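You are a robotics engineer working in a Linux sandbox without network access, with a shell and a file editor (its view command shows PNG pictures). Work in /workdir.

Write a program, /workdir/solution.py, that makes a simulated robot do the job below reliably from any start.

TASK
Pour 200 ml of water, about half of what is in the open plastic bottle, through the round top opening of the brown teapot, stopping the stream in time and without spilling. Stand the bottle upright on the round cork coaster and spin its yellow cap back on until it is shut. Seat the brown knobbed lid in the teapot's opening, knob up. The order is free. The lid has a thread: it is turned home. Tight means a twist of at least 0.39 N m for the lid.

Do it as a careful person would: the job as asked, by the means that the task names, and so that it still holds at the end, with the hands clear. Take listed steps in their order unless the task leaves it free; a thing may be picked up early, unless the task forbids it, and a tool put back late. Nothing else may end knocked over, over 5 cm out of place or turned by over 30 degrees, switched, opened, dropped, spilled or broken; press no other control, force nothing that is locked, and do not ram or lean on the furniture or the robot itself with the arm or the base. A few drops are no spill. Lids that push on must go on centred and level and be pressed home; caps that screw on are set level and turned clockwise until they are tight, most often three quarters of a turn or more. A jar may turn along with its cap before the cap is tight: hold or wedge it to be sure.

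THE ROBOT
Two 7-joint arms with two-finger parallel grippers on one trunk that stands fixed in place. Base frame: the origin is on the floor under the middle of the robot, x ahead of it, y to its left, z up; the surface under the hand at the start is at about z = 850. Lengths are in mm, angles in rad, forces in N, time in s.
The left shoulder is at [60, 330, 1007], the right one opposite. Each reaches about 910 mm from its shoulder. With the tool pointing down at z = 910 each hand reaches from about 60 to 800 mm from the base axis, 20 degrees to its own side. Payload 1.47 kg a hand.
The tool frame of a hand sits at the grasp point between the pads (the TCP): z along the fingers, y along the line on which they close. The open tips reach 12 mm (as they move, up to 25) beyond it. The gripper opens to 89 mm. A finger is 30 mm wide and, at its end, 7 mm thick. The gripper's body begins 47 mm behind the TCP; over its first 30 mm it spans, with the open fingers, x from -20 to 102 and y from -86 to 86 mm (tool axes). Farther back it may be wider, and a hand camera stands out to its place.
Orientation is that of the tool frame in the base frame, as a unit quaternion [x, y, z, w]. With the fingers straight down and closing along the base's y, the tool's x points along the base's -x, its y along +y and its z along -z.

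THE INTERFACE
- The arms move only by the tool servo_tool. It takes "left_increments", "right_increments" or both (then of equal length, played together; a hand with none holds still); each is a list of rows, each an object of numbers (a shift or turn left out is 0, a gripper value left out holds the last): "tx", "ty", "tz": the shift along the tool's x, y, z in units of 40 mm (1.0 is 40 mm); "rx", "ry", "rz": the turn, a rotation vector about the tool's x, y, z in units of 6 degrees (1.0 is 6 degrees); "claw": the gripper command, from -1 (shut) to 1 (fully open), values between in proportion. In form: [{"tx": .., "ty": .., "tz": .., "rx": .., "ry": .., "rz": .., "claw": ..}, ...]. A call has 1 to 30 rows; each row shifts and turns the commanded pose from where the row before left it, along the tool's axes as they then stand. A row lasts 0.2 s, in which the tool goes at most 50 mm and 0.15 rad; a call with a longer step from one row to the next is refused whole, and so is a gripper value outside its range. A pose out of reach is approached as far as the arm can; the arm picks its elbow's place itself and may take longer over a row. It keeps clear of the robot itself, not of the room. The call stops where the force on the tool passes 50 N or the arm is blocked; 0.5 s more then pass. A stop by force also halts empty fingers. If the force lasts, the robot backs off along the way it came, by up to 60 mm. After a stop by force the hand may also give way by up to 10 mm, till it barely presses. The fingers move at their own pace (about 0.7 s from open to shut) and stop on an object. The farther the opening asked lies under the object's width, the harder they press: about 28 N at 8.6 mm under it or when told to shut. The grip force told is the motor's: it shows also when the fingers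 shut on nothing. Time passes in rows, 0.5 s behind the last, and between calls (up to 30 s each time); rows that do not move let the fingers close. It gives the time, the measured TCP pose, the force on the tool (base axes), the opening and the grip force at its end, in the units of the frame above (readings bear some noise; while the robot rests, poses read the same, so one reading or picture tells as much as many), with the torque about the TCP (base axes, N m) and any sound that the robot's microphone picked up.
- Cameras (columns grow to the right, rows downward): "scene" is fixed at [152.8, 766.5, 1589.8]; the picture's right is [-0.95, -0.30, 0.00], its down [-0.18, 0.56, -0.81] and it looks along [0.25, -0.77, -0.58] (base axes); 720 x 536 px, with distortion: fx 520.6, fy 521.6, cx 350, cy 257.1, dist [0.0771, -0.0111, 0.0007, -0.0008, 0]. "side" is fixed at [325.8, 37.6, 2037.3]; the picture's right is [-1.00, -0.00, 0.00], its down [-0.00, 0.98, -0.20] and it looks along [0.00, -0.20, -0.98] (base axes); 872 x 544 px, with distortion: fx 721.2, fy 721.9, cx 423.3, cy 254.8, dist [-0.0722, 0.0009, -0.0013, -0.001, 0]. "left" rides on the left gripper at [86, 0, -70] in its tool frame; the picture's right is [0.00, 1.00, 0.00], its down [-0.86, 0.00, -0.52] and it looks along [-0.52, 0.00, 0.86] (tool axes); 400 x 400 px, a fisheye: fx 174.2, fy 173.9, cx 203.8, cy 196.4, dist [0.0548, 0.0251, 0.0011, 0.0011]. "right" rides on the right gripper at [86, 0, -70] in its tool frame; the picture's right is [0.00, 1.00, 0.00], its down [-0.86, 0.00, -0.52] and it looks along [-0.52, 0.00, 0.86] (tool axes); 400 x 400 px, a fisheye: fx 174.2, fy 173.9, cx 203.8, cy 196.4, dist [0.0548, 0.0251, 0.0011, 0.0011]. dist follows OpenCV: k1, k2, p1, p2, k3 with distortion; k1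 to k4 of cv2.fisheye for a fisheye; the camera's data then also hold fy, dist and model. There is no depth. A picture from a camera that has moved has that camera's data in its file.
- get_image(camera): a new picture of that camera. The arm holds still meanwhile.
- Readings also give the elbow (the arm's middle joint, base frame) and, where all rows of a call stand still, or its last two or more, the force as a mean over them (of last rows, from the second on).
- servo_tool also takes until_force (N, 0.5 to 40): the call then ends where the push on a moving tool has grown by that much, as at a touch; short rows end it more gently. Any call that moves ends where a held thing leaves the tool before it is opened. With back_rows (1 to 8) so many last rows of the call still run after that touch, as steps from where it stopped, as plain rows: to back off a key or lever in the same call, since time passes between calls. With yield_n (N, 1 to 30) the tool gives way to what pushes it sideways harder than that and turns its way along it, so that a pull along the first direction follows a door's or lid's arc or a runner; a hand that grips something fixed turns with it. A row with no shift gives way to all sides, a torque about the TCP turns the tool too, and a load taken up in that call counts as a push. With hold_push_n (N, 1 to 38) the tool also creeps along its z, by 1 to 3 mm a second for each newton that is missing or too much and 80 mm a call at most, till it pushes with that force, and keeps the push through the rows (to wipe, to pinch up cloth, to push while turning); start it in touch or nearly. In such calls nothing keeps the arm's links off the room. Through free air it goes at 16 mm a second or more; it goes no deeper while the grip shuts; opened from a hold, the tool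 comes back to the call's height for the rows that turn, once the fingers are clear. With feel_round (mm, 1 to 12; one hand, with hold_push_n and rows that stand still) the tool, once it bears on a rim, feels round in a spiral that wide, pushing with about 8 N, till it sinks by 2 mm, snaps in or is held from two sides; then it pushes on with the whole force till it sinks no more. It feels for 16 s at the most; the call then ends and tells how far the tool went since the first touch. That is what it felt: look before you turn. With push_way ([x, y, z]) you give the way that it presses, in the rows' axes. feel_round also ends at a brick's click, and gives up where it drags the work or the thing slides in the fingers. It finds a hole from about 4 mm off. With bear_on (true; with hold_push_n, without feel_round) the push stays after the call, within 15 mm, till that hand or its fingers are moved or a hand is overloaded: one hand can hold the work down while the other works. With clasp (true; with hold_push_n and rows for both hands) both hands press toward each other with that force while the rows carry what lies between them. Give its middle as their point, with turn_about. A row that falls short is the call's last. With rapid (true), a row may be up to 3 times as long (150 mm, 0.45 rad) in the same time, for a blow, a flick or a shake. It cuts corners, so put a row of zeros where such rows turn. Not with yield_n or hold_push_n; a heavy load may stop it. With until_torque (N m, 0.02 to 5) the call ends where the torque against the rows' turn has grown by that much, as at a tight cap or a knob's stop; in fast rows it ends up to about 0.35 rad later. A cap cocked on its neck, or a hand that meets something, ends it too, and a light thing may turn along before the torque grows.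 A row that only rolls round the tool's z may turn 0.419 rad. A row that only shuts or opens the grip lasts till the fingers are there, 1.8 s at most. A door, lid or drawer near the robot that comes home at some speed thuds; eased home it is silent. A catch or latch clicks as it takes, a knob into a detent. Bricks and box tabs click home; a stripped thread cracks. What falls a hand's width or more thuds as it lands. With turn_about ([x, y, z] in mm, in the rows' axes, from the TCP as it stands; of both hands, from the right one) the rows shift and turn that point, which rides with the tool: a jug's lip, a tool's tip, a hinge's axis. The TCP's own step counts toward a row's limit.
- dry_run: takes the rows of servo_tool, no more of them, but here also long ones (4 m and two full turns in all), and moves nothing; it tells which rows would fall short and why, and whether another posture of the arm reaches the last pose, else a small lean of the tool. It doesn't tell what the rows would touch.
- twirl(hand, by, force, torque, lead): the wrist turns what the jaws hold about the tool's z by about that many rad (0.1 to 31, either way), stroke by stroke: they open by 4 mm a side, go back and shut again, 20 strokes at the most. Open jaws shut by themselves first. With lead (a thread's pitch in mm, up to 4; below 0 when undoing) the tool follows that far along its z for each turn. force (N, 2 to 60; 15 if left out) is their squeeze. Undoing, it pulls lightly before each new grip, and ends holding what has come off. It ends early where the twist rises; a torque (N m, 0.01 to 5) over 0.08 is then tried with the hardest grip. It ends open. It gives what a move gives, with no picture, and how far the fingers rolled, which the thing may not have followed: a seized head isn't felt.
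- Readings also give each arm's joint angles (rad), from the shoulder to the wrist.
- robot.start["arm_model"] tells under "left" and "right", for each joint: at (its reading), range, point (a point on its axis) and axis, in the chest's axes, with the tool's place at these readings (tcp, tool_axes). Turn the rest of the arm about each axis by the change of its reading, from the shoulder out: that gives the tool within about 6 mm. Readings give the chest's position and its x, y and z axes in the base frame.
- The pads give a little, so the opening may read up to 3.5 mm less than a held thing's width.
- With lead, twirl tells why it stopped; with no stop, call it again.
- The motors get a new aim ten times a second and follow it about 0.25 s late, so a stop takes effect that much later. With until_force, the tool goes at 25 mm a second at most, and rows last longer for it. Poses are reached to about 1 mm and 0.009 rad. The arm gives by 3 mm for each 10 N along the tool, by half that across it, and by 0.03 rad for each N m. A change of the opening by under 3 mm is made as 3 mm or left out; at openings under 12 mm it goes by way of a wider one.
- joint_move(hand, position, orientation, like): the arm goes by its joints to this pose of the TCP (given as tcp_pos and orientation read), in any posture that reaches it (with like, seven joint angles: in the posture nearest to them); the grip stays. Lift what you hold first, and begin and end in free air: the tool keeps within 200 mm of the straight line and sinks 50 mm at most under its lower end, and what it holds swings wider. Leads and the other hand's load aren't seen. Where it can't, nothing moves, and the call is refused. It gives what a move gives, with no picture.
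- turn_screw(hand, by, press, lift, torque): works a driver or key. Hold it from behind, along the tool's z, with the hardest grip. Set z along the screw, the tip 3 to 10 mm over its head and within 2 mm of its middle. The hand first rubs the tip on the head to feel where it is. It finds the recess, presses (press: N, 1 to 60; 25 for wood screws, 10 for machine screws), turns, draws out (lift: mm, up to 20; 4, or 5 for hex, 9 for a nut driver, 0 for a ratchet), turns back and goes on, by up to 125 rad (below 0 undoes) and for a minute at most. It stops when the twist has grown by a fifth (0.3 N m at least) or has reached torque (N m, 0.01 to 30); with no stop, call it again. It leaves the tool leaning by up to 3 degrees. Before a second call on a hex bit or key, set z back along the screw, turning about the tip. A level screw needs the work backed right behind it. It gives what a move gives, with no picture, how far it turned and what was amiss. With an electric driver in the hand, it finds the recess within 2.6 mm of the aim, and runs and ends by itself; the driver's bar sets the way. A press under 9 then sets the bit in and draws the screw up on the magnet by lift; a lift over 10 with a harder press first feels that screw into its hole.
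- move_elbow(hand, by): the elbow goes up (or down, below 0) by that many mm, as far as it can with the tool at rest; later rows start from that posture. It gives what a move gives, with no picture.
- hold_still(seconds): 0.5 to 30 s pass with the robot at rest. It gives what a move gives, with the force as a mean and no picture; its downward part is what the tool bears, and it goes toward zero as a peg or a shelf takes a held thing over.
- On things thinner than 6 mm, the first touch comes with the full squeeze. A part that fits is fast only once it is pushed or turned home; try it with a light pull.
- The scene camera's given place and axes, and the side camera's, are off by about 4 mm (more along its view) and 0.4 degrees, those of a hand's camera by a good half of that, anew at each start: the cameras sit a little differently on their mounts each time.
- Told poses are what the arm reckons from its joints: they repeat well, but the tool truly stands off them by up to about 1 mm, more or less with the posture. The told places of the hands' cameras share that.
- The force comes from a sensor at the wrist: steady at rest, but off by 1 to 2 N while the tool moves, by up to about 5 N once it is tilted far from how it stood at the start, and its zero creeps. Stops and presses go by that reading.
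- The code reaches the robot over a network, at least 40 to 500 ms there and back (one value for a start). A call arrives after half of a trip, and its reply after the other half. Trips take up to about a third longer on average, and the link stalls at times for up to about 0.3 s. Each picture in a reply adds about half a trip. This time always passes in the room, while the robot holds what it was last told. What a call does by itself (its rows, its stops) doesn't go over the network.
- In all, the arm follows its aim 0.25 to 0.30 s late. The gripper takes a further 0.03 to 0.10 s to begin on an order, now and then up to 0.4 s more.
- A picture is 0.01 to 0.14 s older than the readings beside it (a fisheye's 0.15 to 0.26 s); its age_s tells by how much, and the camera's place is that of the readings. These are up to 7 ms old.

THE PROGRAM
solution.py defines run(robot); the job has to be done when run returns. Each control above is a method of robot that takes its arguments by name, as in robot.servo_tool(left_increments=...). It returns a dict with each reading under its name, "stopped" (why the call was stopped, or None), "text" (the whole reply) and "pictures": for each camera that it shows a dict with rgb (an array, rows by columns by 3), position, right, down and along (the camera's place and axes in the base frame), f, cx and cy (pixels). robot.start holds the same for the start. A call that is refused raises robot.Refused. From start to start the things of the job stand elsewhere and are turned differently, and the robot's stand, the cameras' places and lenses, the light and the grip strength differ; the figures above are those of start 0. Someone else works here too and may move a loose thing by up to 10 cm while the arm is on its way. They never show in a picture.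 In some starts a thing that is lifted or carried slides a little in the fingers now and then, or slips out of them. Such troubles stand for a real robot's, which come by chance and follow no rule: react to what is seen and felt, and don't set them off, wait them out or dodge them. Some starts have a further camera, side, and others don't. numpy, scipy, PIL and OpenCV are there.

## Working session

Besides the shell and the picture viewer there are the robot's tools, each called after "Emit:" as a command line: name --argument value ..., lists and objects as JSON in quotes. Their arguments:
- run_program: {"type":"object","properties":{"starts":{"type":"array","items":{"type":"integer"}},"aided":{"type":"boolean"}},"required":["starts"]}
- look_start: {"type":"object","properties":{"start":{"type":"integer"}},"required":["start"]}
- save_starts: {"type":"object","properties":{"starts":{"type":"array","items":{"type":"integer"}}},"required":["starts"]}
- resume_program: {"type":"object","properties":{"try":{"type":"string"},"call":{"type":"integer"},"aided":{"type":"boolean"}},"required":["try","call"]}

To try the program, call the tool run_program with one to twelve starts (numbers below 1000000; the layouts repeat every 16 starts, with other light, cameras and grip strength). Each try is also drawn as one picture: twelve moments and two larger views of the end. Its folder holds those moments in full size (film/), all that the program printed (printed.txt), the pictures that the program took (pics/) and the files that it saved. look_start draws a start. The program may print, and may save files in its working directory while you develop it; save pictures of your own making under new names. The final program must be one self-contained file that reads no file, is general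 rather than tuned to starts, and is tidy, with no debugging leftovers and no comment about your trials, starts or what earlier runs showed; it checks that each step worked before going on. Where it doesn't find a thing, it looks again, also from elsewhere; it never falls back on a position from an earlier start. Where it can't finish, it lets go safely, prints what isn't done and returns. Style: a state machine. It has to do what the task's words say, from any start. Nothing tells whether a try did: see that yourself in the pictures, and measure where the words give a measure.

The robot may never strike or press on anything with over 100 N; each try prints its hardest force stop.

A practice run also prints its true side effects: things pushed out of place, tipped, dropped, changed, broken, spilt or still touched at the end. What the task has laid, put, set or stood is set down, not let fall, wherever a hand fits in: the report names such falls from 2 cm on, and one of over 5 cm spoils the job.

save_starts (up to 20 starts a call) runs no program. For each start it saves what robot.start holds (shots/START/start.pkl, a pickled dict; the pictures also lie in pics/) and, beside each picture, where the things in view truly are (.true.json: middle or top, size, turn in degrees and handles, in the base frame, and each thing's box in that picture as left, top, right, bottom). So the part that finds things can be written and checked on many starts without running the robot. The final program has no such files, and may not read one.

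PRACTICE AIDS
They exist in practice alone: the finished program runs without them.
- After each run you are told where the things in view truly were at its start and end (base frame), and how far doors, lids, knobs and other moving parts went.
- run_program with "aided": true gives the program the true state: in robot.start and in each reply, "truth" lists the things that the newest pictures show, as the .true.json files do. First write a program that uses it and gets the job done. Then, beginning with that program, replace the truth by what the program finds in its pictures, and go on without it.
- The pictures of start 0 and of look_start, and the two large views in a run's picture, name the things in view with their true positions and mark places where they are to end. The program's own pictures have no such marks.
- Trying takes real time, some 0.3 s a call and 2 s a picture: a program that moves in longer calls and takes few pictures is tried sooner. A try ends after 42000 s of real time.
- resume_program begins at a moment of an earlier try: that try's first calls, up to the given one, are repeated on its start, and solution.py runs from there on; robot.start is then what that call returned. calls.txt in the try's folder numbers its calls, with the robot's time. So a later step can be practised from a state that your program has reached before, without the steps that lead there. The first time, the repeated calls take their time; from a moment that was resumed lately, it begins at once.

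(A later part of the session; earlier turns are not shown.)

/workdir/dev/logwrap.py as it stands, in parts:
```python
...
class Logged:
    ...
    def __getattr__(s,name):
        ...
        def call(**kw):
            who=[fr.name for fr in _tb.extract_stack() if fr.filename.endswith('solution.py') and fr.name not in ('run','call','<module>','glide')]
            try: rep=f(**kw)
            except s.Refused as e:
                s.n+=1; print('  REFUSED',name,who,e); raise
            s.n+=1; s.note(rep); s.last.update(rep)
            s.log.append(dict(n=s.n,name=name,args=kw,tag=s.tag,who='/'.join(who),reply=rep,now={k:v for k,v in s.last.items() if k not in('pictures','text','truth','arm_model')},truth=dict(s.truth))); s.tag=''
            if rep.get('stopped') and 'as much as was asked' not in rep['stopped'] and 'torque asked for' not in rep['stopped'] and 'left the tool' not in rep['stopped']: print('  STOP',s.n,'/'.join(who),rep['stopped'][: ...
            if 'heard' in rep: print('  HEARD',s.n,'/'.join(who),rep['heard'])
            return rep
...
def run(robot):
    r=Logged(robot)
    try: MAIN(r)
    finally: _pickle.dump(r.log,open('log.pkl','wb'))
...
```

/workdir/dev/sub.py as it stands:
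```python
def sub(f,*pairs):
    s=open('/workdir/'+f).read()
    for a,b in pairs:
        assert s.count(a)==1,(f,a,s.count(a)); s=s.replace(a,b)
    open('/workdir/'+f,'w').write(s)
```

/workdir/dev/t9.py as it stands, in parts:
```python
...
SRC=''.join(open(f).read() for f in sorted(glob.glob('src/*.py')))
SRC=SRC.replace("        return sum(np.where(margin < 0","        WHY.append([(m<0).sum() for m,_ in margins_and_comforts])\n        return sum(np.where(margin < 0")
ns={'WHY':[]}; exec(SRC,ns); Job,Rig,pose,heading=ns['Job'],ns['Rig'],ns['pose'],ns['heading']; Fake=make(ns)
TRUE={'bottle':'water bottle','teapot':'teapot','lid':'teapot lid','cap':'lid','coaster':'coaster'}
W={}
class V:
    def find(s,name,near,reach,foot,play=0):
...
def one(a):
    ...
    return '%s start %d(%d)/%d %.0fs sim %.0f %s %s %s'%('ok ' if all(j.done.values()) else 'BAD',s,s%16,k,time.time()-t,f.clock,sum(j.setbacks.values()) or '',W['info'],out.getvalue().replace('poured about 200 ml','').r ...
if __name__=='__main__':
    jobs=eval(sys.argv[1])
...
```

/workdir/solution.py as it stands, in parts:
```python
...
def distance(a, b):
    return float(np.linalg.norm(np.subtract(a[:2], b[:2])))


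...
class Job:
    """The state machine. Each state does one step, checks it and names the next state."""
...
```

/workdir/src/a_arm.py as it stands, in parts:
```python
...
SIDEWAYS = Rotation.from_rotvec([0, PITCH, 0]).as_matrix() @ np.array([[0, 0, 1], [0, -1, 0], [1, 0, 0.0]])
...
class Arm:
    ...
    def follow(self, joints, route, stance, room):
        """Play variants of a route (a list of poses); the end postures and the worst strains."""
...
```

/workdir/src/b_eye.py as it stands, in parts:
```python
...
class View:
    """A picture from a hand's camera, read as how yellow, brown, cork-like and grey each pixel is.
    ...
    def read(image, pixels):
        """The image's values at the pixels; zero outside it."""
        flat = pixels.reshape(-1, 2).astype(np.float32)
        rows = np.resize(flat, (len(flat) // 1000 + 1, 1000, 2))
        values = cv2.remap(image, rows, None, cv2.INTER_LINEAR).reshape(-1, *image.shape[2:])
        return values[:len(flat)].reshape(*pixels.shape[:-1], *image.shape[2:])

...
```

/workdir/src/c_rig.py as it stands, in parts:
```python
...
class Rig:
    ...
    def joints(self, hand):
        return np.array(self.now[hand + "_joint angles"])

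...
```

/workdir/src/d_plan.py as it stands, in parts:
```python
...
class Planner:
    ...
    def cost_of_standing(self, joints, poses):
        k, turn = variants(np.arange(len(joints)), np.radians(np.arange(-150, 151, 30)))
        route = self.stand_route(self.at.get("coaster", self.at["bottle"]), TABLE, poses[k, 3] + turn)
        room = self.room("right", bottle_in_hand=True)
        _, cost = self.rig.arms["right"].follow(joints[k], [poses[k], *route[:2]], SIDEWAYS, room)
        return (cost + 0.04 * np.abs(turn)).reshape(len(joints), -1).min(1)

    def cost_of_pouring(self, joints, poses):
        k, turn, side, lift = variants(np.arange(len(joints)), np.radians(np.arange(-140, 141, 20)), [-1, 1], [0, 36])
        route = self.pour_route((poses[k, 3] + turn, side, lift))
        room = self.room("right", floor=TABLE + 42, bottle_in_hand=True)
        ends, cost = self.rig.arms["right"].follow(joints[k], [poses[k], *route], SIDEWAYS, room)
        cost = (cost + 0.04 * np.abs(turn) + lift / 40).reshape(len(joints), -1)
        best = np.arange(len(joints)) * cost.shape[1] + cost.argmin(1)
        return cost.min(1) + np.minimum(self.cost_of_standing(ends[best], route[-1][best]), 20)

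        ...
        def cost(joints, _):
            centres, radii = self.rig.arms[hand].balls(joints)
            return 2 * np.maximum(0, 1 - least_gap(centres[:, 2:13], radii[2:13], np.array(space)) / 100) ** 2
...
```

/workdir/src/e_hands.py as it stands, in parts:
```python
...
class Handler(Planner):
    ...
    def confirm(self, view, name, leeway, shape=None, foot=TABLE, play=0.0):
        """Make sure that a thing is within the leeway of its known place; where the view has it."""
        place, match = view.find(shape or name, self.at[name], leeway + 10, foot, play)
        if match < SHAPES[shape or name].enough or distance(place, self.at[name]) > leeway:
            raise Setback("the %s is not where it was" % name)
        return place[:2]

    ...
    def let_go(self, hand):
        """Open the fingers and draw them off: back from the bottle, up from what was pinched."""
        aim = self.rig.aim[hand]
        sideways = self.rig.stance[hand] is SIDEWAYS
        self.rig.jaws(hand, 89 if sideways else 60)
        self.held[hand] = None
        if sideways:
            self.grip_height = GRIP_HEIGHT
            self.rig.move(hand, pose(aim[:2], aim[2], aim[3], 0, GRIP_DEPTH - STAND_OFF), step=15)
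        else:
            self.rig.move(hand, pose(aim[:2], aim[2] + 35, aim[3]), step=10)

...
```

```bash
cd /workdir && cat > dev/t10.py <<'E'
import sys; A=sys.argv[1]; src=open('dev/t9.py').read().split("if __name__")[0]
src=src.replace("ns={'WHY'","SRC=SRC.replace('        best = np.argsort(cost)\\n','        DBG(self,hand,stance,route,starts,which,ends,cost,sequel,arm,joints,room)\\n        best = np.argsort(cost)\\n')\nns={'WHY'")
exec(src)
def DBG(j,hand,stance,route,starts,which,ends,cost,sequel,arm,joints,room):
    if stance is not ns['SIDEWAYS'] or j.goal=='cap': return
    _,fc=arm.follow(starts,route[:,which],stance,room); ok=np.flatnonzero(np.isfinite(fc)); sq=sequel(ends[ok],route[-1,which[ok]])
    print(j.goal,'from',j.rig.aim[hand].round(),joints.round(1),len(starts),len(ok),np.isfinite(cost).sum())
    for i in np.argsort(sq+fc[ok])[:14]: k=ok[i]; print('  yaw %4.0f follow %.2f total %.2f sequel %.2f rank %d'%(np.degrees(route[0,which[k],3]),fc[k],cost[k],sq[i],(cost<cost[k]).sum()),starts[k].round(1))
ns['DBG']=DBG
print(one(eval(A)))
E
export OMP_NUM_THREADS=1 OPENBLAS_NUM_THREADS=1; python3 dev/t10.py "(1,2)" | cut -c1-200;python3 dev/t10.py "(1,0)" | cut -c1-200
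```

```text
ok  start 1(1)/2 12s sim 221 2  yaw 0 side -1 lift 0
      other aim [ 260.  520. 1290.    2.    0.] elbow [ -39.  405. 1281.   54.] coaster [234. 336.] teapot [ 513. -209.]
      noway right run/stand_bottle/carry_bottle/choose/ni aim [ 507.9 -320.2 1109.     0.     0. ] q [ 0.61 -0.79 -0.61  2.65 -2.59  0.38  2.22] {'other': 24, 'limits': 11, 'ease': 5}
      other aim [ 260.  520. 1290.    2.    0.] elbow [ -39.  405. 1281.   54.] coaster [234. 336.] teapot [ 513. -209.]
      noway right run/stand_bottle/carry_bottle/choose/ni aim [ 4.681e+02  8.000e-01  1.109e+03 -5.000e-01  0.000e+00] q [ 0.8   0.16  0.39  1.96 -1.43  1.65  2.12] {'linkfloor': 1, 'other': 40, 'stan
ok  start 1(1)/0 10s sim 170   yaw 125 side 1 lift 0 pour from [ 4.69e+02 -1.79e+02  1.19e+03 -1.00e+00  0.00e+00] [ 1.  -0.1 -0.6  1.5 -0.   1.7  0.9] 131 41 29 |   yaw   45 follow 0.78 total 1.12 se
```

```bash
cd /workdir && export OMP_NUM_THREADS=1 OPENBLAS_NUM_THREADS=1; python3 dev/t10.py "(1,2)" | tr '|' '\n' | tail -n +5 | cut -c1-160; python3 dev/t10.py "(1,0)" | tr '|' '\n' | cut -c1-160 | head -12
```

```text
      noway right run/stand_bottle/carry_bottle/choose/ni aim [ 4.681e+02  8.000e-01  1.109e+03 -5.000e-01  0.000e+00] q [ 0.8   0.16  0.39  1.96 -1.43  1.65  2
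   yaw   45 follow 0.71 total 1.05 sequel 0.93 rank 24 [-0.1 -1.1  0.6  2.7  2.   0.7 -1.6] 
   yaw    0 follow 0.00 total 0.24 sequel 1.70 rank 4 [ 0.9 -0.5  0.4  2.4 -1.4  1.1  1.9] 
   yaw    0 follow 0.00 total 0.23 sequel 1.71 rank 2 [ 0.9 -0.5  0.3  2.4 -1.4  1.1  1.9] 
   yaw    0 follow 0.02 total 0.28 sequel 1.75 rank 8 [ 0.4 -0.6  0.7  2.4 -1.3  0.9  1.9] 
   yaw    0 follow 0.00 total 0.22 sequel 2.12 rank 0 [ 1.3 -0.5  0.   2.4 -1.5  1.3  1.9] 
   yaw   45 follow 1.24 total 1.60 sequel 0.93 rank 27 [-0.3 -1.2  0.7  2.7  2.   0.9 -1.5] 
   yaw    0 follow 0.00 total 0.23 sequel 2.53 rank 1 [ 1.5 -0.5 -0.1  2.4 -1.6  1.4  1.9] 
   yaw   45 follow 1.71 total 2.10 sequel 0.95 rank 31 [-0.4 -1.3  0.7  2.8  2.   0.9 -1.4] 
   yaw   60 follow 1.45 total 1.74 sequel 1.37 rank 28 [ 0.1 -0.8  0.1  2.6  1.8  0.9 -1.8] 
   yaw   60 follow 1.51 total 1.79 sequel 1.37 rank 29 [ 0.5 -0.8 -0.1  2.6  1.7  0.6 -1.9] 
   yaw  -30 follow 0.19 total inf sequel 3.12 rank 34 [-2.6 -0.3 -2.2  1.8 -1.5  2.   2. ] 
   yaw   60 follow 1.78 total 2.06 sequel 1.72 rank 30 [ 1.  -0.9 -0.4  2.6  1.5  0.2 -1.9] 
   yaw   60 follow 1.74 total 2.12 sequel 1.78 rank 32 [-0.9 -1.2  0.7  2.7  2.   1.6 -1.6] 
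   yaw  -30 follow 0.33 total inf sequel 3.31 rank 34 [-2.6 -0.3 -2.1  1.8 -1.5  2.   2. ] 
 stand_bottle: the right arm has no clear way there 
 stand from [ 397.   -2. 1190.    0.    0.] [ 1.  -0.4  0.2  2.4 -1.5  1.1  1.9] 142 45 34 
   yaw    0 follow 0.00 total 0.57 sequel 0.92 rank 14 [ 1.  -0.5  0.3  2.4 -1.5  1.2  1.9] 
   yaw    0 follow 0.00 total 0.57 sequel 0.92 rank 15 [ 1.  -0.5  0.3  2.4 -1.5  1.2  1.9] 
   yaw    0 follow 0.00 total 0.57 sequel 0.92 rank 16 [ 0.9 -0.5  0.3  2.4 -1.4  1.1  1.9] 
   yaw    0 follow 0.02 total 0.64 sequel 0.92 rank 20 [ 0.4 -0.6  0.7  2.4 -1.3  0.9  1.9] 
   yaw  -30 follow 0.04 total 0.51 sequel 0.95 rank 10 [ 1.   0.2  0.5  1.8 -1.4  1.9  2. ] 
   yaw  -30 follow 0.04 total 0.52 sequel 0.95 rank 11 [ 0.9  0.2  0.5  1.8 -1.4  1.9  2. ] 
   yaw  -30 follow 0.04 total 0.55 sequel 0.95 rank 13 [ 0.6  0.3  1.   1.8 -1.5  2.   2. ] 
   yaw   45 follow 0.71 total 1.61 sequel 0.27 rank 28 [-0.1 -1.1  0.6  2.7  2.   0.7 -1.6] 
   yaw    0 follow 0.00 total 0.61 sequel 1.09 rank 17 [ 1.5 -0.5 -0.1  2.4 -1.6  1.4  1.9] 
   yaw  -30 follow 0.19 total inf sequel 0.95 rank 34 [-2.6 -0.3 -2.2  1.8 -1.5  2.   2. ] 
   yaw    0 follow 0.00 total 0.63 sequel 1.27 rank 18 [ 1.6 -0.5 -0.2  2.4 -1.6  1.4  1.9] 
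   yaw  -30 follow 0.33 total inf sequel 0.95 rank 34 [-2.6 -0.3 -2.1  1.8 -1.5  2.   2. ] 
   yaw    0 follow 0.00 total 0.64 sequel 1.54 rank 19 [ 1.8 -0.5 -0.3  2.4 -1.6  1.5  1.9] 
   yaw   60 follow 1.45 total 2.96 sequel 0.10 rank 33 [ 0.1 -0.8  0.1  2.6  1.8  0.9 -1.8] 
 stand_bottle: the right arm has no clear way there 
 stand from [ 330. -145. 1290.    3.    0.] [ 0.5 -0.2  0.1  1.3  0.   2.1 -2. ] 143 41 32 
   yaw    0 follow 0.00 total 0.84 sequel 0.92 rank 1 [ 0.9 -0.5  0.3  2.4 -1.4  1.1  1.9] 
   yaw    0 follow 0.00 total 0.84 sequel 0.92 rank 2 [ 0.8 -0.5  0.4  2.4 -1.4  1.   1.9] 
   yaw    0 follow 0.02 total 0.86 sequel 0.92 rank 5 [ 0.4 -0.6  0.7  2.4 -1.3  0.9  1.9] 
   yaw  -30 follow 0.04 total 0.97 sequel 0.95 rank 10 [ 0.6  0.3  1.   1.8 -1.5  2.   2. ] 
   yaw  -30 follow 0.04 total 0.99 sequel 0.95 rank 11 [ 0.5  0.3  1.1  1.8 -1.5  2.1  2. ] 
   yaw   45 follow 0.71 total 1.02 sequel 0.27 rank 13 [-0.1 -1.1  0.6  2.7  2.   0.7 -1.6] 
   yaw   45 follow 0.81 total 1.11 sequel 0.23 rank 15 [ 0.3 -0.9  0.3  2.7  2.1  0.3 -1.9] 
   yaw   45 follow 0.88 total 1.17 sequel 0.21 rank 16 [ 0.4 -0.9  0.3  2.6  2.1  0.3 -2. ] 
   yaw    0 follow 0.00 total 0.86 sequel 1.09 rank 3 [ 1.5 -0.5 -0.1  2.4 -1.6  1.4  1.9] 
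   yaw  -30 follow 0.19 total inf sequel 0.95 rank 32 [-2.6 -0.3 -2.2  1.8 -1.5  2.   2. ] 
   yaw    0 follow 0.00 total 0.86 sequel 1.27 rank 4 [ 1.6 -0.5 -0.2  2.4 -1.6  1.4  1.9] 
   yaw  -30 follow 0.33 total inf sequel 0.95 rank 32 [-2.6 -0.3 -2.1  1.8 -1.5  2.   2. ] 
   yaw    0 follow 0.00 total 0.87 sequel 1.54 rank 6 [ 1.8 -0.5 -0.3  2.4 -1.6  1.5  1.9] 
   yaw   60 follow 1.45 total 1.89 sequel 0.10 rank 23 [ 0.1 -0.8  0.1  2.6  1.8  0.9 -1.8] 
  
 
ok  start 1(1)/0 10s sim 170   yaw 125 side 1 lift 0 pour from [ 4.69e+02 -1.79e+02  1.19e+03 -1.00e+00  0.00e+00] [ 1.  -0.1 -0.6  1.5 -0.   1.7  0.9] 131 41 2
   yaw   45 follow 0.78 total 1.12 sequel 0.53 rank 25 [-0.1 -1.1  0.6  2.7  2.   0.7 -1.6] 
   yaw    0 follow 0.00 total 0.24 sequel 1.57 rank 4 [ 0.9 -0.5  0.3  2.4 -1.4  1.1  1.9] 
   yaw    0 follow 0.00 total 0.24 sequel 1.57 rank 3 [ 0.9 -0.5  0.3  2.4 -1.4  1.1  1.9] 
   yaw    0 follow 0.00 total 0.27 sequel 1.62 rank 8 [ 0.4 -0.6  0.7  2.4 -1.3  0.8  1.9] 
   yaw   45 follow 1.17 total 1.52 sequel 0.54 rank 27 [-0.3 -1.2  0.7  2.7  2.   0.9 -1.5] 
   yaw    0 follow 0.00 total 0.22 sequel 1.97 rank 0 [ 1.3 -0.5  0.   2.4 -1.5  1.3  1.9] 
   yaw   45 follow 1.52 total 1.88 sequel 0.56 rank 28 [-0.4 -1.3  0.7  2.8  2.   1.  -1.5] 
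   yaw    0 follow 0.00 total 0.23 sequel 2.41 rank 1 [ 1.5 -0.5 -0.1  2.4 -1.6  1.3  1.9] 
   yaw   15 follow 0.13 total inf sequel 2.43 rank 29 [-1.   1.1  2.5  2.7 -2.   1.6  1.7] 
   yaw  -30 follow 0.18 total inf sequel 2.85 rank 29 [-2.6 -0.2 -2.2  1.8 -1.4  2.   2. ] 
   yaw  -30 follow 0.04 total inf sequel 3.16 rank 29 [-2.5 -0.2 -2.3  1.8 -1.4  2.   2. ] 
```

```bash
cd /workdir && python3 - <<'E'
exec(open('/workdir/dev/sub.py').read())
sub('src/d_plan.py',("[poses[k], *route[:2]], SIDEWAYS","[poses[k], *route], SIDEWAYS"))
E
export OMP_NUM_THREADS=1 OPENBLAS_NUM_THREADS=1; python3 dev/t9.py "[(s,k) for k in (1,2) for s in list(range(16))+list(range(100,140))]" > /tmp/t9.txt; grep -c "^ok" /tmp/t9.txt; grep -v "^ok.* [0-9]*   yaw.*| $" /tmp/t9.txt | cut -c1-330; grep -o "yaw [-0-9]* side [-0-9]* lift [0-9]*" /tmp/t9.txt | awk '{print $4,$6}' | sort | uniq -c
```

```text
112
      6 -1 0
    103 1 0
      3 1 36
```

```bash
cd /workdir && export OMP_NUM_THREADS=1 OPENBLAS_NUM_THREADS=1; FAIL=0.08 python3 dev/t9.py "[(s,5) for s in range(16)]+[(s,6) for s in range(16)]" > /tmp/t9.txt; grep -c "^ok" /tmp/t9.txt; sed 's/ is not where it was//g' /tmp/t9.txt | cut -c1-300
```

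```text
21
BAD start 0(0)/5 17s sim 246 5  study_teapot: the teapot | take_bottle: the bottle | take_bottle: the bottle | study_teapot: the teapot | take_cap: the cap | poured about 0 ml | NOT DONE: 200 ml poured into the teapot | 
ok  start 1(1)/5 20s sim 332 4  yaw 115 side 1 lift 0 pour: the teapot | take_bottle: the bottle | set_cap: the bottle | take_cap: the cap |  | 
ok  start 2(2)/5 8s sim 170   yaw 125 side 1 lift 0  | 
BAD start 3(3)/5 20s sim 292 5  yaw 90 side 1 lift 0 take_bottle: the bottle | take_cap: the cap | steady_bottle: the bottle | take_cap: the cap | steady_bottle: the bottle |  | NOT DONE: the cap screwed onto the bottle | 
ok  start 4(4)/5 12s sim 231 2  yaw 80 side 1 lift 0 take_lid: the lid | seat_lid: the teapot |  | 
ok  start 5(5)/5 18s sim 306 4  yaw 95 side 1 lift 0 seat_lid: the teapot | steady_bottle: the bottle | take_cap: the cap | take_cap: the cap |  | 
BAD start 6(6)/5 23s sim 341 9  study_teapot: the teapot | pour: the teapot | take_bottle: the bottle | study_teapot: the teapot | take_bottle: the bottle | take_cap: the cap | turn_cap: the coaster | take_bottle: the bottle | stand_bottle: the coaster | poured about 0 ml | NOT DONE: 200 ml poured i
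BAD start 7(7)/5 21s sim 346 9  yaw 85 side 1 lift 0 pour: the teapot | take_bottle: the bottle | study_teapot: the teapot | stand_bottle: the coaster | take_bottle: the bottle | take_bottle: the bottle | take_bottle: the bottle | take_lid: the lid | take_lid: the lid |  | NOT DONE: the bottle stood
ok  start 8(8)/5 18s sim 296 3  yaw 95 side 1 lift 0 set_cap: the bottle | take_cap: the cap | turn_cap: the bottle |  | 
ok  start 9(9)/5 11s sim 174 1  yaw 90 side 1 lift 0 study_teapot: the teapot |  | 
BAD start 10(10)/5 26s sim 341 9  take_bottle: the bottle | take_bottle: the bottle | study_teapot: the teapot | take_bottle: the bottle | take_bottle: the bottle | take_cap: the cap | take_cap: the cap | set_cap: the bottle | take_cap: the cap | poured about 0 ml | NOT DONE: 200 ml poured into the 
BAD start 11(11)/5 22s sim 253 7  yaw 95 side 1 lift 0 study_teapot: the teapot | take_bottle: the bottle | study_teapot: the teapot | take_cap: the cap | take_cap: the cap | take_cap: the cap | take_cap: the cap |  | NOT DONE: the cap screwed onto the bottle | 
ok  start 12(12)/5 15s sim 260 3  yaw 0 side -1 lift 0 pour: the teapot | stand_bottle: the bottle | take_lid: the lid |  | 
ok  start 13(13)/5 24s sim 385 6  yaw 40 side 1 lift 0 take_bottle: the bottle | study_teapot: the teapot | study_teapot: the teapot | stand_bottle: the coaster | set_cap: the bottle | set_cap: the bottle |  | 
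ok  start 14(14)/5 19s sim 347 3  yaw 85 side 1 lift 0 steady_bottle: the bottle | steady_bottle: the bottle | steady_bottle: the bottle |  | 
ok  start 15(15)/5 11s sim 195 1  yaw 30 side 1 lift 0 take_bottle: the bottle |  | 
ok  start 0(0)/6 16s sim 298 4  yaw 110 side 1 lift 0 study_teapot: the teapot | steady_bottle: the bottle | take_cap: the cap | take_cap: the cap |  | 
ok  start 1(1)/6 13s sim 238 2  yaw 115 side 1 lift 0 study_teapot: the teapot | steady_bottle: the bottle |  | 
ok  start 2(2)/6 8s sim 170   yaw 135 side 1 lift 0  | 
ok  start 3(3)/6 17s sim 226 4  yaw 70 side 1 lift 0 study_teapot: the teapot | take_bottle: the bottle | take_lid: the lid | take_lid: the lid |  | 
BAD start 4(4)/6 21s sim 378 8  take_bottle: the bottle | study_teapot: the teapot | take_bottle: the bottle | study_teapot: the teapot | stand_bottle: the bottle | take_bottle: the bottle | steady_bottle: the bottle | steady_bottle: the bottle | poured about 0 ml | NOT DONE: 200 ml poured into the 
ok  start 5(5)/6 9s sim 196 1  yaw 95 side 1 lift 0 turn_cap: the bottle |  | 
BAD start 6(6)/6 25s sim 500 9  yaw 100 side 1 lift 36 pour: the teapot | take_bottle: the bottle | take_lid: the lid | seat_lid: the teapot | take_lid: the lid | seat_lid: the teapot | steady_bottle: the bottle | steady_bottle: the bottle | turn_cap: the coaster |  | NOT DONE: the lid seated in the
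ok  start 7(7)/6 22s sim 425 6  yaw 75 side 1 lift 0 take_bottle: the bottle | pour: the teapot | stand_bottle: the coaster | seat_lid: the teapot | steady_bottle: the bottle | steady_bottle: the bottle |  | 
BAD start 8(8)/6 21s sim 407 8  yaw 95 side 1 lift 0 pour: the teapot | take_lid: the lid | take_lid: the lid | seat_lid: the teapot | seat_lid: the teapot | take_cap: the cap | steady_bottle: the bottle | take_cap: the cap |  | NOT DONE: the lid seated in the teapot | 
BAD start 9(9)/6 16s sim 299 8  yaw 90 side 1 lift 0 take_lid: the lid | seat_lid: the teapot | take_lid: the lid | take_lid: the lid | take_cap: the cap | take_cap: the cap | steady_bottle: the bottle | take_cap: the cap |  | NOT DONE: the lid seated in the teapot | NOT DONE: the cap screwed onto t
ok  start 10(10)/6 17s sim 383 6  yaw 120 side 1 lift 0 take_bottle: the bottle | take_bottle: the bottle | steady_bottle: the bottle | steady_bottle: the bottle | turn_cap: the bottle | stand_bottle: the coaster |  | 
ok  start 11(11)/6 11s sim 267 5  yaw 90 side 1 lift 0 take_bottle: the bottle | study_teapot: the teapot | stand_bottle: the coaster | stand_bottle: the coaster | take_bottle: the bottle |  | 
ok  start 12(12)/6 14s sim 356 3  yaw -10 side -1 lift 0 steady_bottle: the bottle | steady_bottle: the bottle | steady_bottle: the bottle |  | 
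BAD start 13(13)/6 15s sim 315 4  yaw 30 side 1 lift 0 steady_bottle: the bottle | steady_bottle: the bottle | take_cap: the cap | steady_bottle: the bottle |  | NOT DONE: the cap screwed onto the bottle | 
ok  start 14(14)/6 9s sim 194 1  yaw 95 side 1 lift 0 take_bottle: the bottle |  | 
ok  start 15(15)/6 7s sim 168   yaw 30 side 1 lift 0  | 
```

```bash
cd /workdir && cat > dev/x7.py <<'E'
# whole job, noting each fit
_fits=[]
_of=View.find
def _find(s,name,near,reach,foot,play=0.0):
    p,m=_of(s,name,near,reach,foot,play)
    who=[fr.name for fr in _tb.extract_stack() if fr.filename.endswith('solution.py') and fr.name not in ('run','MAIN','_find','<module>','confirm')]
    if 'search' not in who: _fits.append((_R[0].n,'/'.join(who),name,p.round(1).tolist(),round(float(m),2),round(distance(p,near),1)))
    return p,m
View.find=_find
_os=search
def search(views,name,*a):
    o=_os(views,name,*a); _fits.append((_R[0].n,'search %d views'%len(views),name,o[0].round(1).tolist(),round(float(o[1]),2),round(float(o[2]),2))); return o
_R=[]
def MAIN(r):
    _R.append(r); j=Job(r)
    try: j.run()
    finally:
        open('fits.txt','w').write('\n'.join(' '.join(map(str,f)) for f in _fits))
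        print('at',{k:v.round().tolist() for k,v in j.at.items()},'spout %.0f'%np.degrees(j.spout),'rolled',[e['reply'].get('fingers rolled') for e in r.log if e['name']=='twirl'],'t %.0f'%r.last['clock'])
E
sed -i "s/and 'left the tool' not in rep\['stopped'\]/and 'it sank and bears' not in rep['stopped']/" dev/logwrap.py
cat src/*.py dev/logwrap.py dev/x7.py > solution.py && python3 -c "import ast;ast.parse(open('solution.py').read())"
```

```text
(no output)
```

```bash
cd /workdir && ls && wc -l src/*.py dev/logwrap.py dev/x7.py solution.py && cat src/a_arm.py
```

```text
dev
pics
runs
shots
solution.py
src
start0
survey.py
v
   216 src/a_arm.py
   206 src/b_eye.py
    57 src/c_gauge.py
   130 src/c_rig.py
   179 src/d_plan.py
   226 src/e_hands.py
   232 src/f_job.py
    27 dev/logwrap.py
    19 dev/x7.py
  1292 solution.py
  2584 total
"""Pour 200 ml from the bottle into the teapot, seat the teapot's lid, cap the bottle on the coaster.

The right hand pours, stands the bottle down, seats the lid and steadies the bottle; the left
hand screws the cap on. Lengths are in mm, angles in rad. A pose is (x, y, z, yaw, roll) of a
hand that is in one of two stances: pointing down, or pointing sideways along its yaw.
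"""
import copy

import cv2
import numpy as np
from scipy.spatial.transform import Rotation

TABLE = 850.0
CLUTTER = TABLE + 85            # the arms stay above this, whatever lies about
HIGH = TABLE + 340              # postures are changed at this height
PERCH = TABLE + 440             # a hand waits and looks round from this height

BOTTLE_HEIGHT, LIP_RADIUS = 213.0, 11.0
RIM = TABLE + 119               # top of the teapot
COASTER_HEIGHT, COASTER_RADIUS = 6.0, 50.0
GRIP_HEIGHT, GRIP_DEPTH = 105.0, 5.0            # the bottle's foot under, and its axis beyond, the grasp point
PINCH_HEIGHTS = {"lid": 48.0, "cap": 26.0}      # the grasp point over the thing's underside

PITCH = np.radians(8)           # the sideways hand dips a little, which lifts its wrist
DOWN = np.diag([1.0, -1.0, -1.0])
SIDEWAYS = Rotation.from_rotvec([0, PITCH, 0]).as_matrix() @ np.array([[0, 0, 1], [0, -1, 0], [1, 0, 0.0]])
OTHER = {"left": "right", "right": "left"}


class Setback(Exception):
    """A step did not work out."""


class NoWay(Setback):
    """No variant of a route is clear."""

    def __init__(self, hand):
        super().__init__("the %s arm has no clear way there" % hand)


def heading(yaw):
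    return np.stack([np.cos(yaw), np.sin(yaw), np.zeros_like(yaw)], -1)


def pose(xy, z, yaw, roll=0.0, ahead=0.0):
    """Poses (broadcast over all arguments), moved `ahead` along their yaw."""
    xy = np.asarray(xy, float)
    parts = xy[..., 0] + ahead * np.cos(yaw), xy[..., 1] + ahead * np.sin(yaw), z, yaw, roll
    return np.stack(np.broadcast_arrays(*parts), -1)


def orientation(poses, stance):
    return Rotation.from_euler("ZX", poses[..., 3:]).as_matrix() @ stance


def variants(*choices):
    return [grid.ravel() for grid in np.meshgrid(*choices, indexing="ij")]


def distance(a, b):
    return float(np.linalg.norm(np.subtract(a[:2], b[:2])))


# ------------------------------------------------------------------------------- arm model

# Balls (x, y, z, radius) that cover the wrist and the gripper, in the tool's frame.
HAND_BALLS = np.array(
    [[0, 0, -246, 44], [0, 0, -200, 42], [0, 0, -150, 40], [50, 0, -100, 20], [80, 0, -82, 26]]
    + [[0, side * y, z, r] for y, z, r in ((22, -110, 32), (28, -70, 24), (60, -45, 20), (45, 0, 17))
       for side in (-1, 1)], float)
LINK_RADII = np.array([60, 60, 58, 54, 54, 54, 50, 48, 50, 44, 44.0])
MAST_BALLS = np.array([[-95, 0, z, 45] for z in range(800, 1500, 60)] + [[-60, 0, 1500, 90]], float)


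def least_gap(centres, radii, balls):
    """For each set of centres, the least gap to any of the balls."""
    apart = np.linalg.norm(centres[:, :, None] - balls[..., :3], axis=-1)
    return (apart - radii[:, None] - balls[..., 3]).min(axis=(1, 2))


class Room:
    """What a moving arm keeps clear of, and what it carries (balls in the tool's frame)."""

    def __init__(self, things, other_arm, hand_floor, load):
        self.things, self.other_arm, self.hand_floor, self.load = things, other_arm, hand_floor, load


class Arm:
    """Kinematics and clearances of one arm, for many postures at once."""

    def __init__(self, start, hand):
        model = start["arm_model"][hand]
        origin, axes = np.array(start["chest position"]), np.array(start["chest axes"])
        self.at = np.array(model["at"])
        self.low, self.high = np.array(model["range"]).T
        self.point = np.array(model["point"]) @ axes + origin
        self.axis = np.array(model["axis"]) @ axes
        self.axis /= np.linalg.norm(self.axis, axis=1, keepdims=True)
        self.tcp = np.array(model["tcp"]) @ axes + origin
        self.tool = Rotation.from_matrix((np.array(model["tool_axes"]) @ axes).T).as_matrix()
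        self.cross = np.cross(np.eye(3), self.axis[:, None])
        column = [[*self.point[0, :2], self.point[0, 2] - drop, 66] for drop in (20, 90, 160, 230)]
        self.stand = np.vstack([column, MAST_BALLS])

    def forward(self, joints):
        """The tool's place and axes, and each joint's point and axis."""
        change = np.atleast_2d(joints) - self.at
        sin, versin = np.sin(change)[..., None, None], 1 - np.cos(change)[..., None, None]
        turn, shift = np.tile(np.eye(3), (len(change), 1, 1)), np.zeros((len(change), 3))
        points, axes = np.empty((2, len(change), 7, 3))
        for j, cross in enumerate(self.cross):
            points[:, j], axes[:, j] = turn @ self.point[j] + shift, turn @ self.axis[j]
            turn = turn @ (np.eye(3) + sin[:, j] * cross + versin[:, j] * (cross @ cross))
            shift = points[:, j] - turn @ self.point[j]
        return turn @ self.tcp + shift, turn @ self.tool, points, axes

    @staticmethod
    def jacobian(tcp, points, axes):
        return np.concatenate([np.cross(axes, tcp[:, None] - points) / 200, axes], axis=2)

    def solve(self, joints, places, turns, steps):
        """Move the joints as little as may be toward the poses, as the servo does."""
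        for _ in range(steps):
            tcp, tool, points, axes = self.forward(joints)
            twist = Rotation.from_matrix(turns @ tool.transpose(0, 2, 1)).as_rotvec()
            error = np.hstack([(places - tcp) / 200, twist])
            jac = self.jacobian(tcp, points, axes)
            square = jac.transpose(0, 2, 1) @ jac + 1e-3 * np.eye(6)
            step = (jac @ np.linalg.solve(square, error[..., None]))[..., 0]
            step /= np.maximum(1, 2 * np.abs(step).max(axis=1, keepdims=True))
            joints = np.clip(joints + step, self.low, self.high)
        return joints, np.linalg.norm(error, axis=1) < 0.01

    def balls(self, joints, load=None):
        """Centres and radii of balls that cover the arm, from the shoulder to what it holds."""
        tcp, tool, points, axes = self.forward(joints)
        shoulder, elbow, wrist = points[:, 1], points[:, 3], points[:, 4]
        upper = points[:, 2] - shoulder
        fore = axes[:, 4] * np.sign(np.sum(axes[:, 4] * (wrist - elbow), axis=1, keepdims=True))
        links = [shoulder + 55 * axes[:, 1], shoulder - 55 * axes[:, 1],
                 shoulder + 0.35 * upper, shoulder + 0.7 * upper,
                 elbow + 45 * axes[:, 3], elbow - 45 * axes[:, 3],
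                 wrist - 255 * fore, wrist - 170 * fore, wrist - 85 * fore,
                 wrist + 38 * axes[:, 5], wrist - 38 * axes[:, 5]]
        riding = HAND_BALLS if load is None else np.vstack([HAND_BALLS, load])
        hand = tcp[:, None] + riding[:, :3] @ tool.transpose(0, 2, 1)
        return np.hstack([np.stack(links, 1), hand]), np.concatenate([LINK_RADII, riding[:, 3]])

    def strain(self, joints, room):
        """How near each posture is to trouble: 0 with room to spare, infinite if it won't do."""
        centres, radii = self.balls(joints, room.load)
        fingers = len(LINK_RADII) + len(HAND_BALLS)
        under = centres[..., 2] - radii
        far_floor = np.where(centres[..., 0] > 740, TABLE + 135, 0)
        tcp, _, points, axes = self.forward(joints)
        jac = self.jacobian(tcp, points, axes)
        ease = np.sqrt(np.abs(np.linalg.eigvalsh(jac.transpose(0, 2, 1) @ jac)[:, 0]))

        def own_gap(these, those):
            balls = np.dstack([centres[:, those], np.tile(radii[those], (len(centres), 1))])
            return least_gap(centres[:, these], radii[these], balls[:, None])

        margins_and_comforts = (
            ((under - np.maximum(far_floor, CLUTTER))[:, 4:11].min(1), 40),
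            ((under - np.maximum(far_floor, room.hand_floor))[:, 11:fingers].min(1), 15),
            (least_gap(centres[:, 4:14], radii[4:14], room.things) - 10, 60),
            (least_gap(centres[:, 14:], radii[14:], room.things) - 3, 30),
            (least_gap(centres, radii, room.other_arm) - 10, 80),
            (least_gap(centres[:, 6:], radii[6:], self.stand) - 5, 50),
            (own_gap(slice(9, None), slice(0, 4)), 40),
            (own_gap(slice(14, None), slice(4, 8)), 40),
            (np.minimum(joints - self.low, self.high - joints).min(1) - 0.08, 0.35),
            (ease - 0.09, 0.15))
        return sum(np.where(margin < 0, np.inf, np.maximum(0, 1 - margin / comfort) ** 2)
                   for margin, comfort in margins_and_comforts)

    def follow(self, joints, route, stance, room):
        """Play variants of a route (a list of poses); the end postures and the worst strains."""
        route = np.stack(np.broadcast_arrays(np.zeros((len(joints), 5)), *route)[1:])
        joints, worst = joints.copy(), np.zeros(len(joints))
        for begin, end in zip(route, route[1:]):
            steps = max(1, int(np.ceil(np.abs((end - begin) / [45, 45, 45, 0.25, 0.25]).max())))
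            for share in np.linspace(0, 1, steps + 1)[1:]:
                live = np.isfinite(worst)
                if not live.any():
                    return joints, worst
                poses = (begin + share * (end - begin))[live]
                joints[live], there = self.solve(joints[live], poses[:, :3], orientation(poses, stance), 3)
                strain = np.where(there, self.strain(joints[live], room), np.inf)
                worst[live] = np.maximum(worst[live], strain)
        return joints, worst

    def postures(self, joints, poses, stance, room, tries=30):
        """Fit postures for each of the poses: their joints, and the pose that each is for."""
        which = np.repeat(np.arange(len(poses)), tries)
        spread = np.random.default_rng(0).uniform(-1, 1, (len(which), 7))
        seeds = spread * [2.5, 0.9, 2.5, 0.8, 2.8, 1.0, 2.7] + [0, 0, 0, 2, 0, 1.3, 0]
        seeds[::tries] = joints
        seeds[1::tries, :6] = joints[:6]
        found, there = self.solve(seeds, poses[which, :3], orientation(poses[which], stance), 35)
        fit = there & np.isfinite(self.strain(found, room))
        return found[fit], which[fit]

    def swing_strain(self, joints, goals, room):
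        """The cost of going to each goal by the joints alone."""
        worst = np.zeros(len(goals))
        for share in np.linspace(0, 1, 16)[1:]:
            centres, radii = self.balls(joints + share * (goals - joints))
            least = np.min([(centres[:, 4:, 2] - radii[4:]).min(1) - CLUTTER - 60,
                            least_gap(centres[:, 4:], radii[4:], room.things) - 20,
                            least_gap(centres, radii, room.other_arm) - 10,
                            least_gap(centres[:, 6:], radii[6:], self.stand)], axis=0)
            worst = np.maximum(worst, np.where(least < 0, np.inf, np.maximum(0, 1 - least / 60) ** 2))
        return worst + 0.06 * np.linalg.norm((goals - joints) * [1.5, 2, 1.5, 1, 1, 1, 0.4], axis=1)
```

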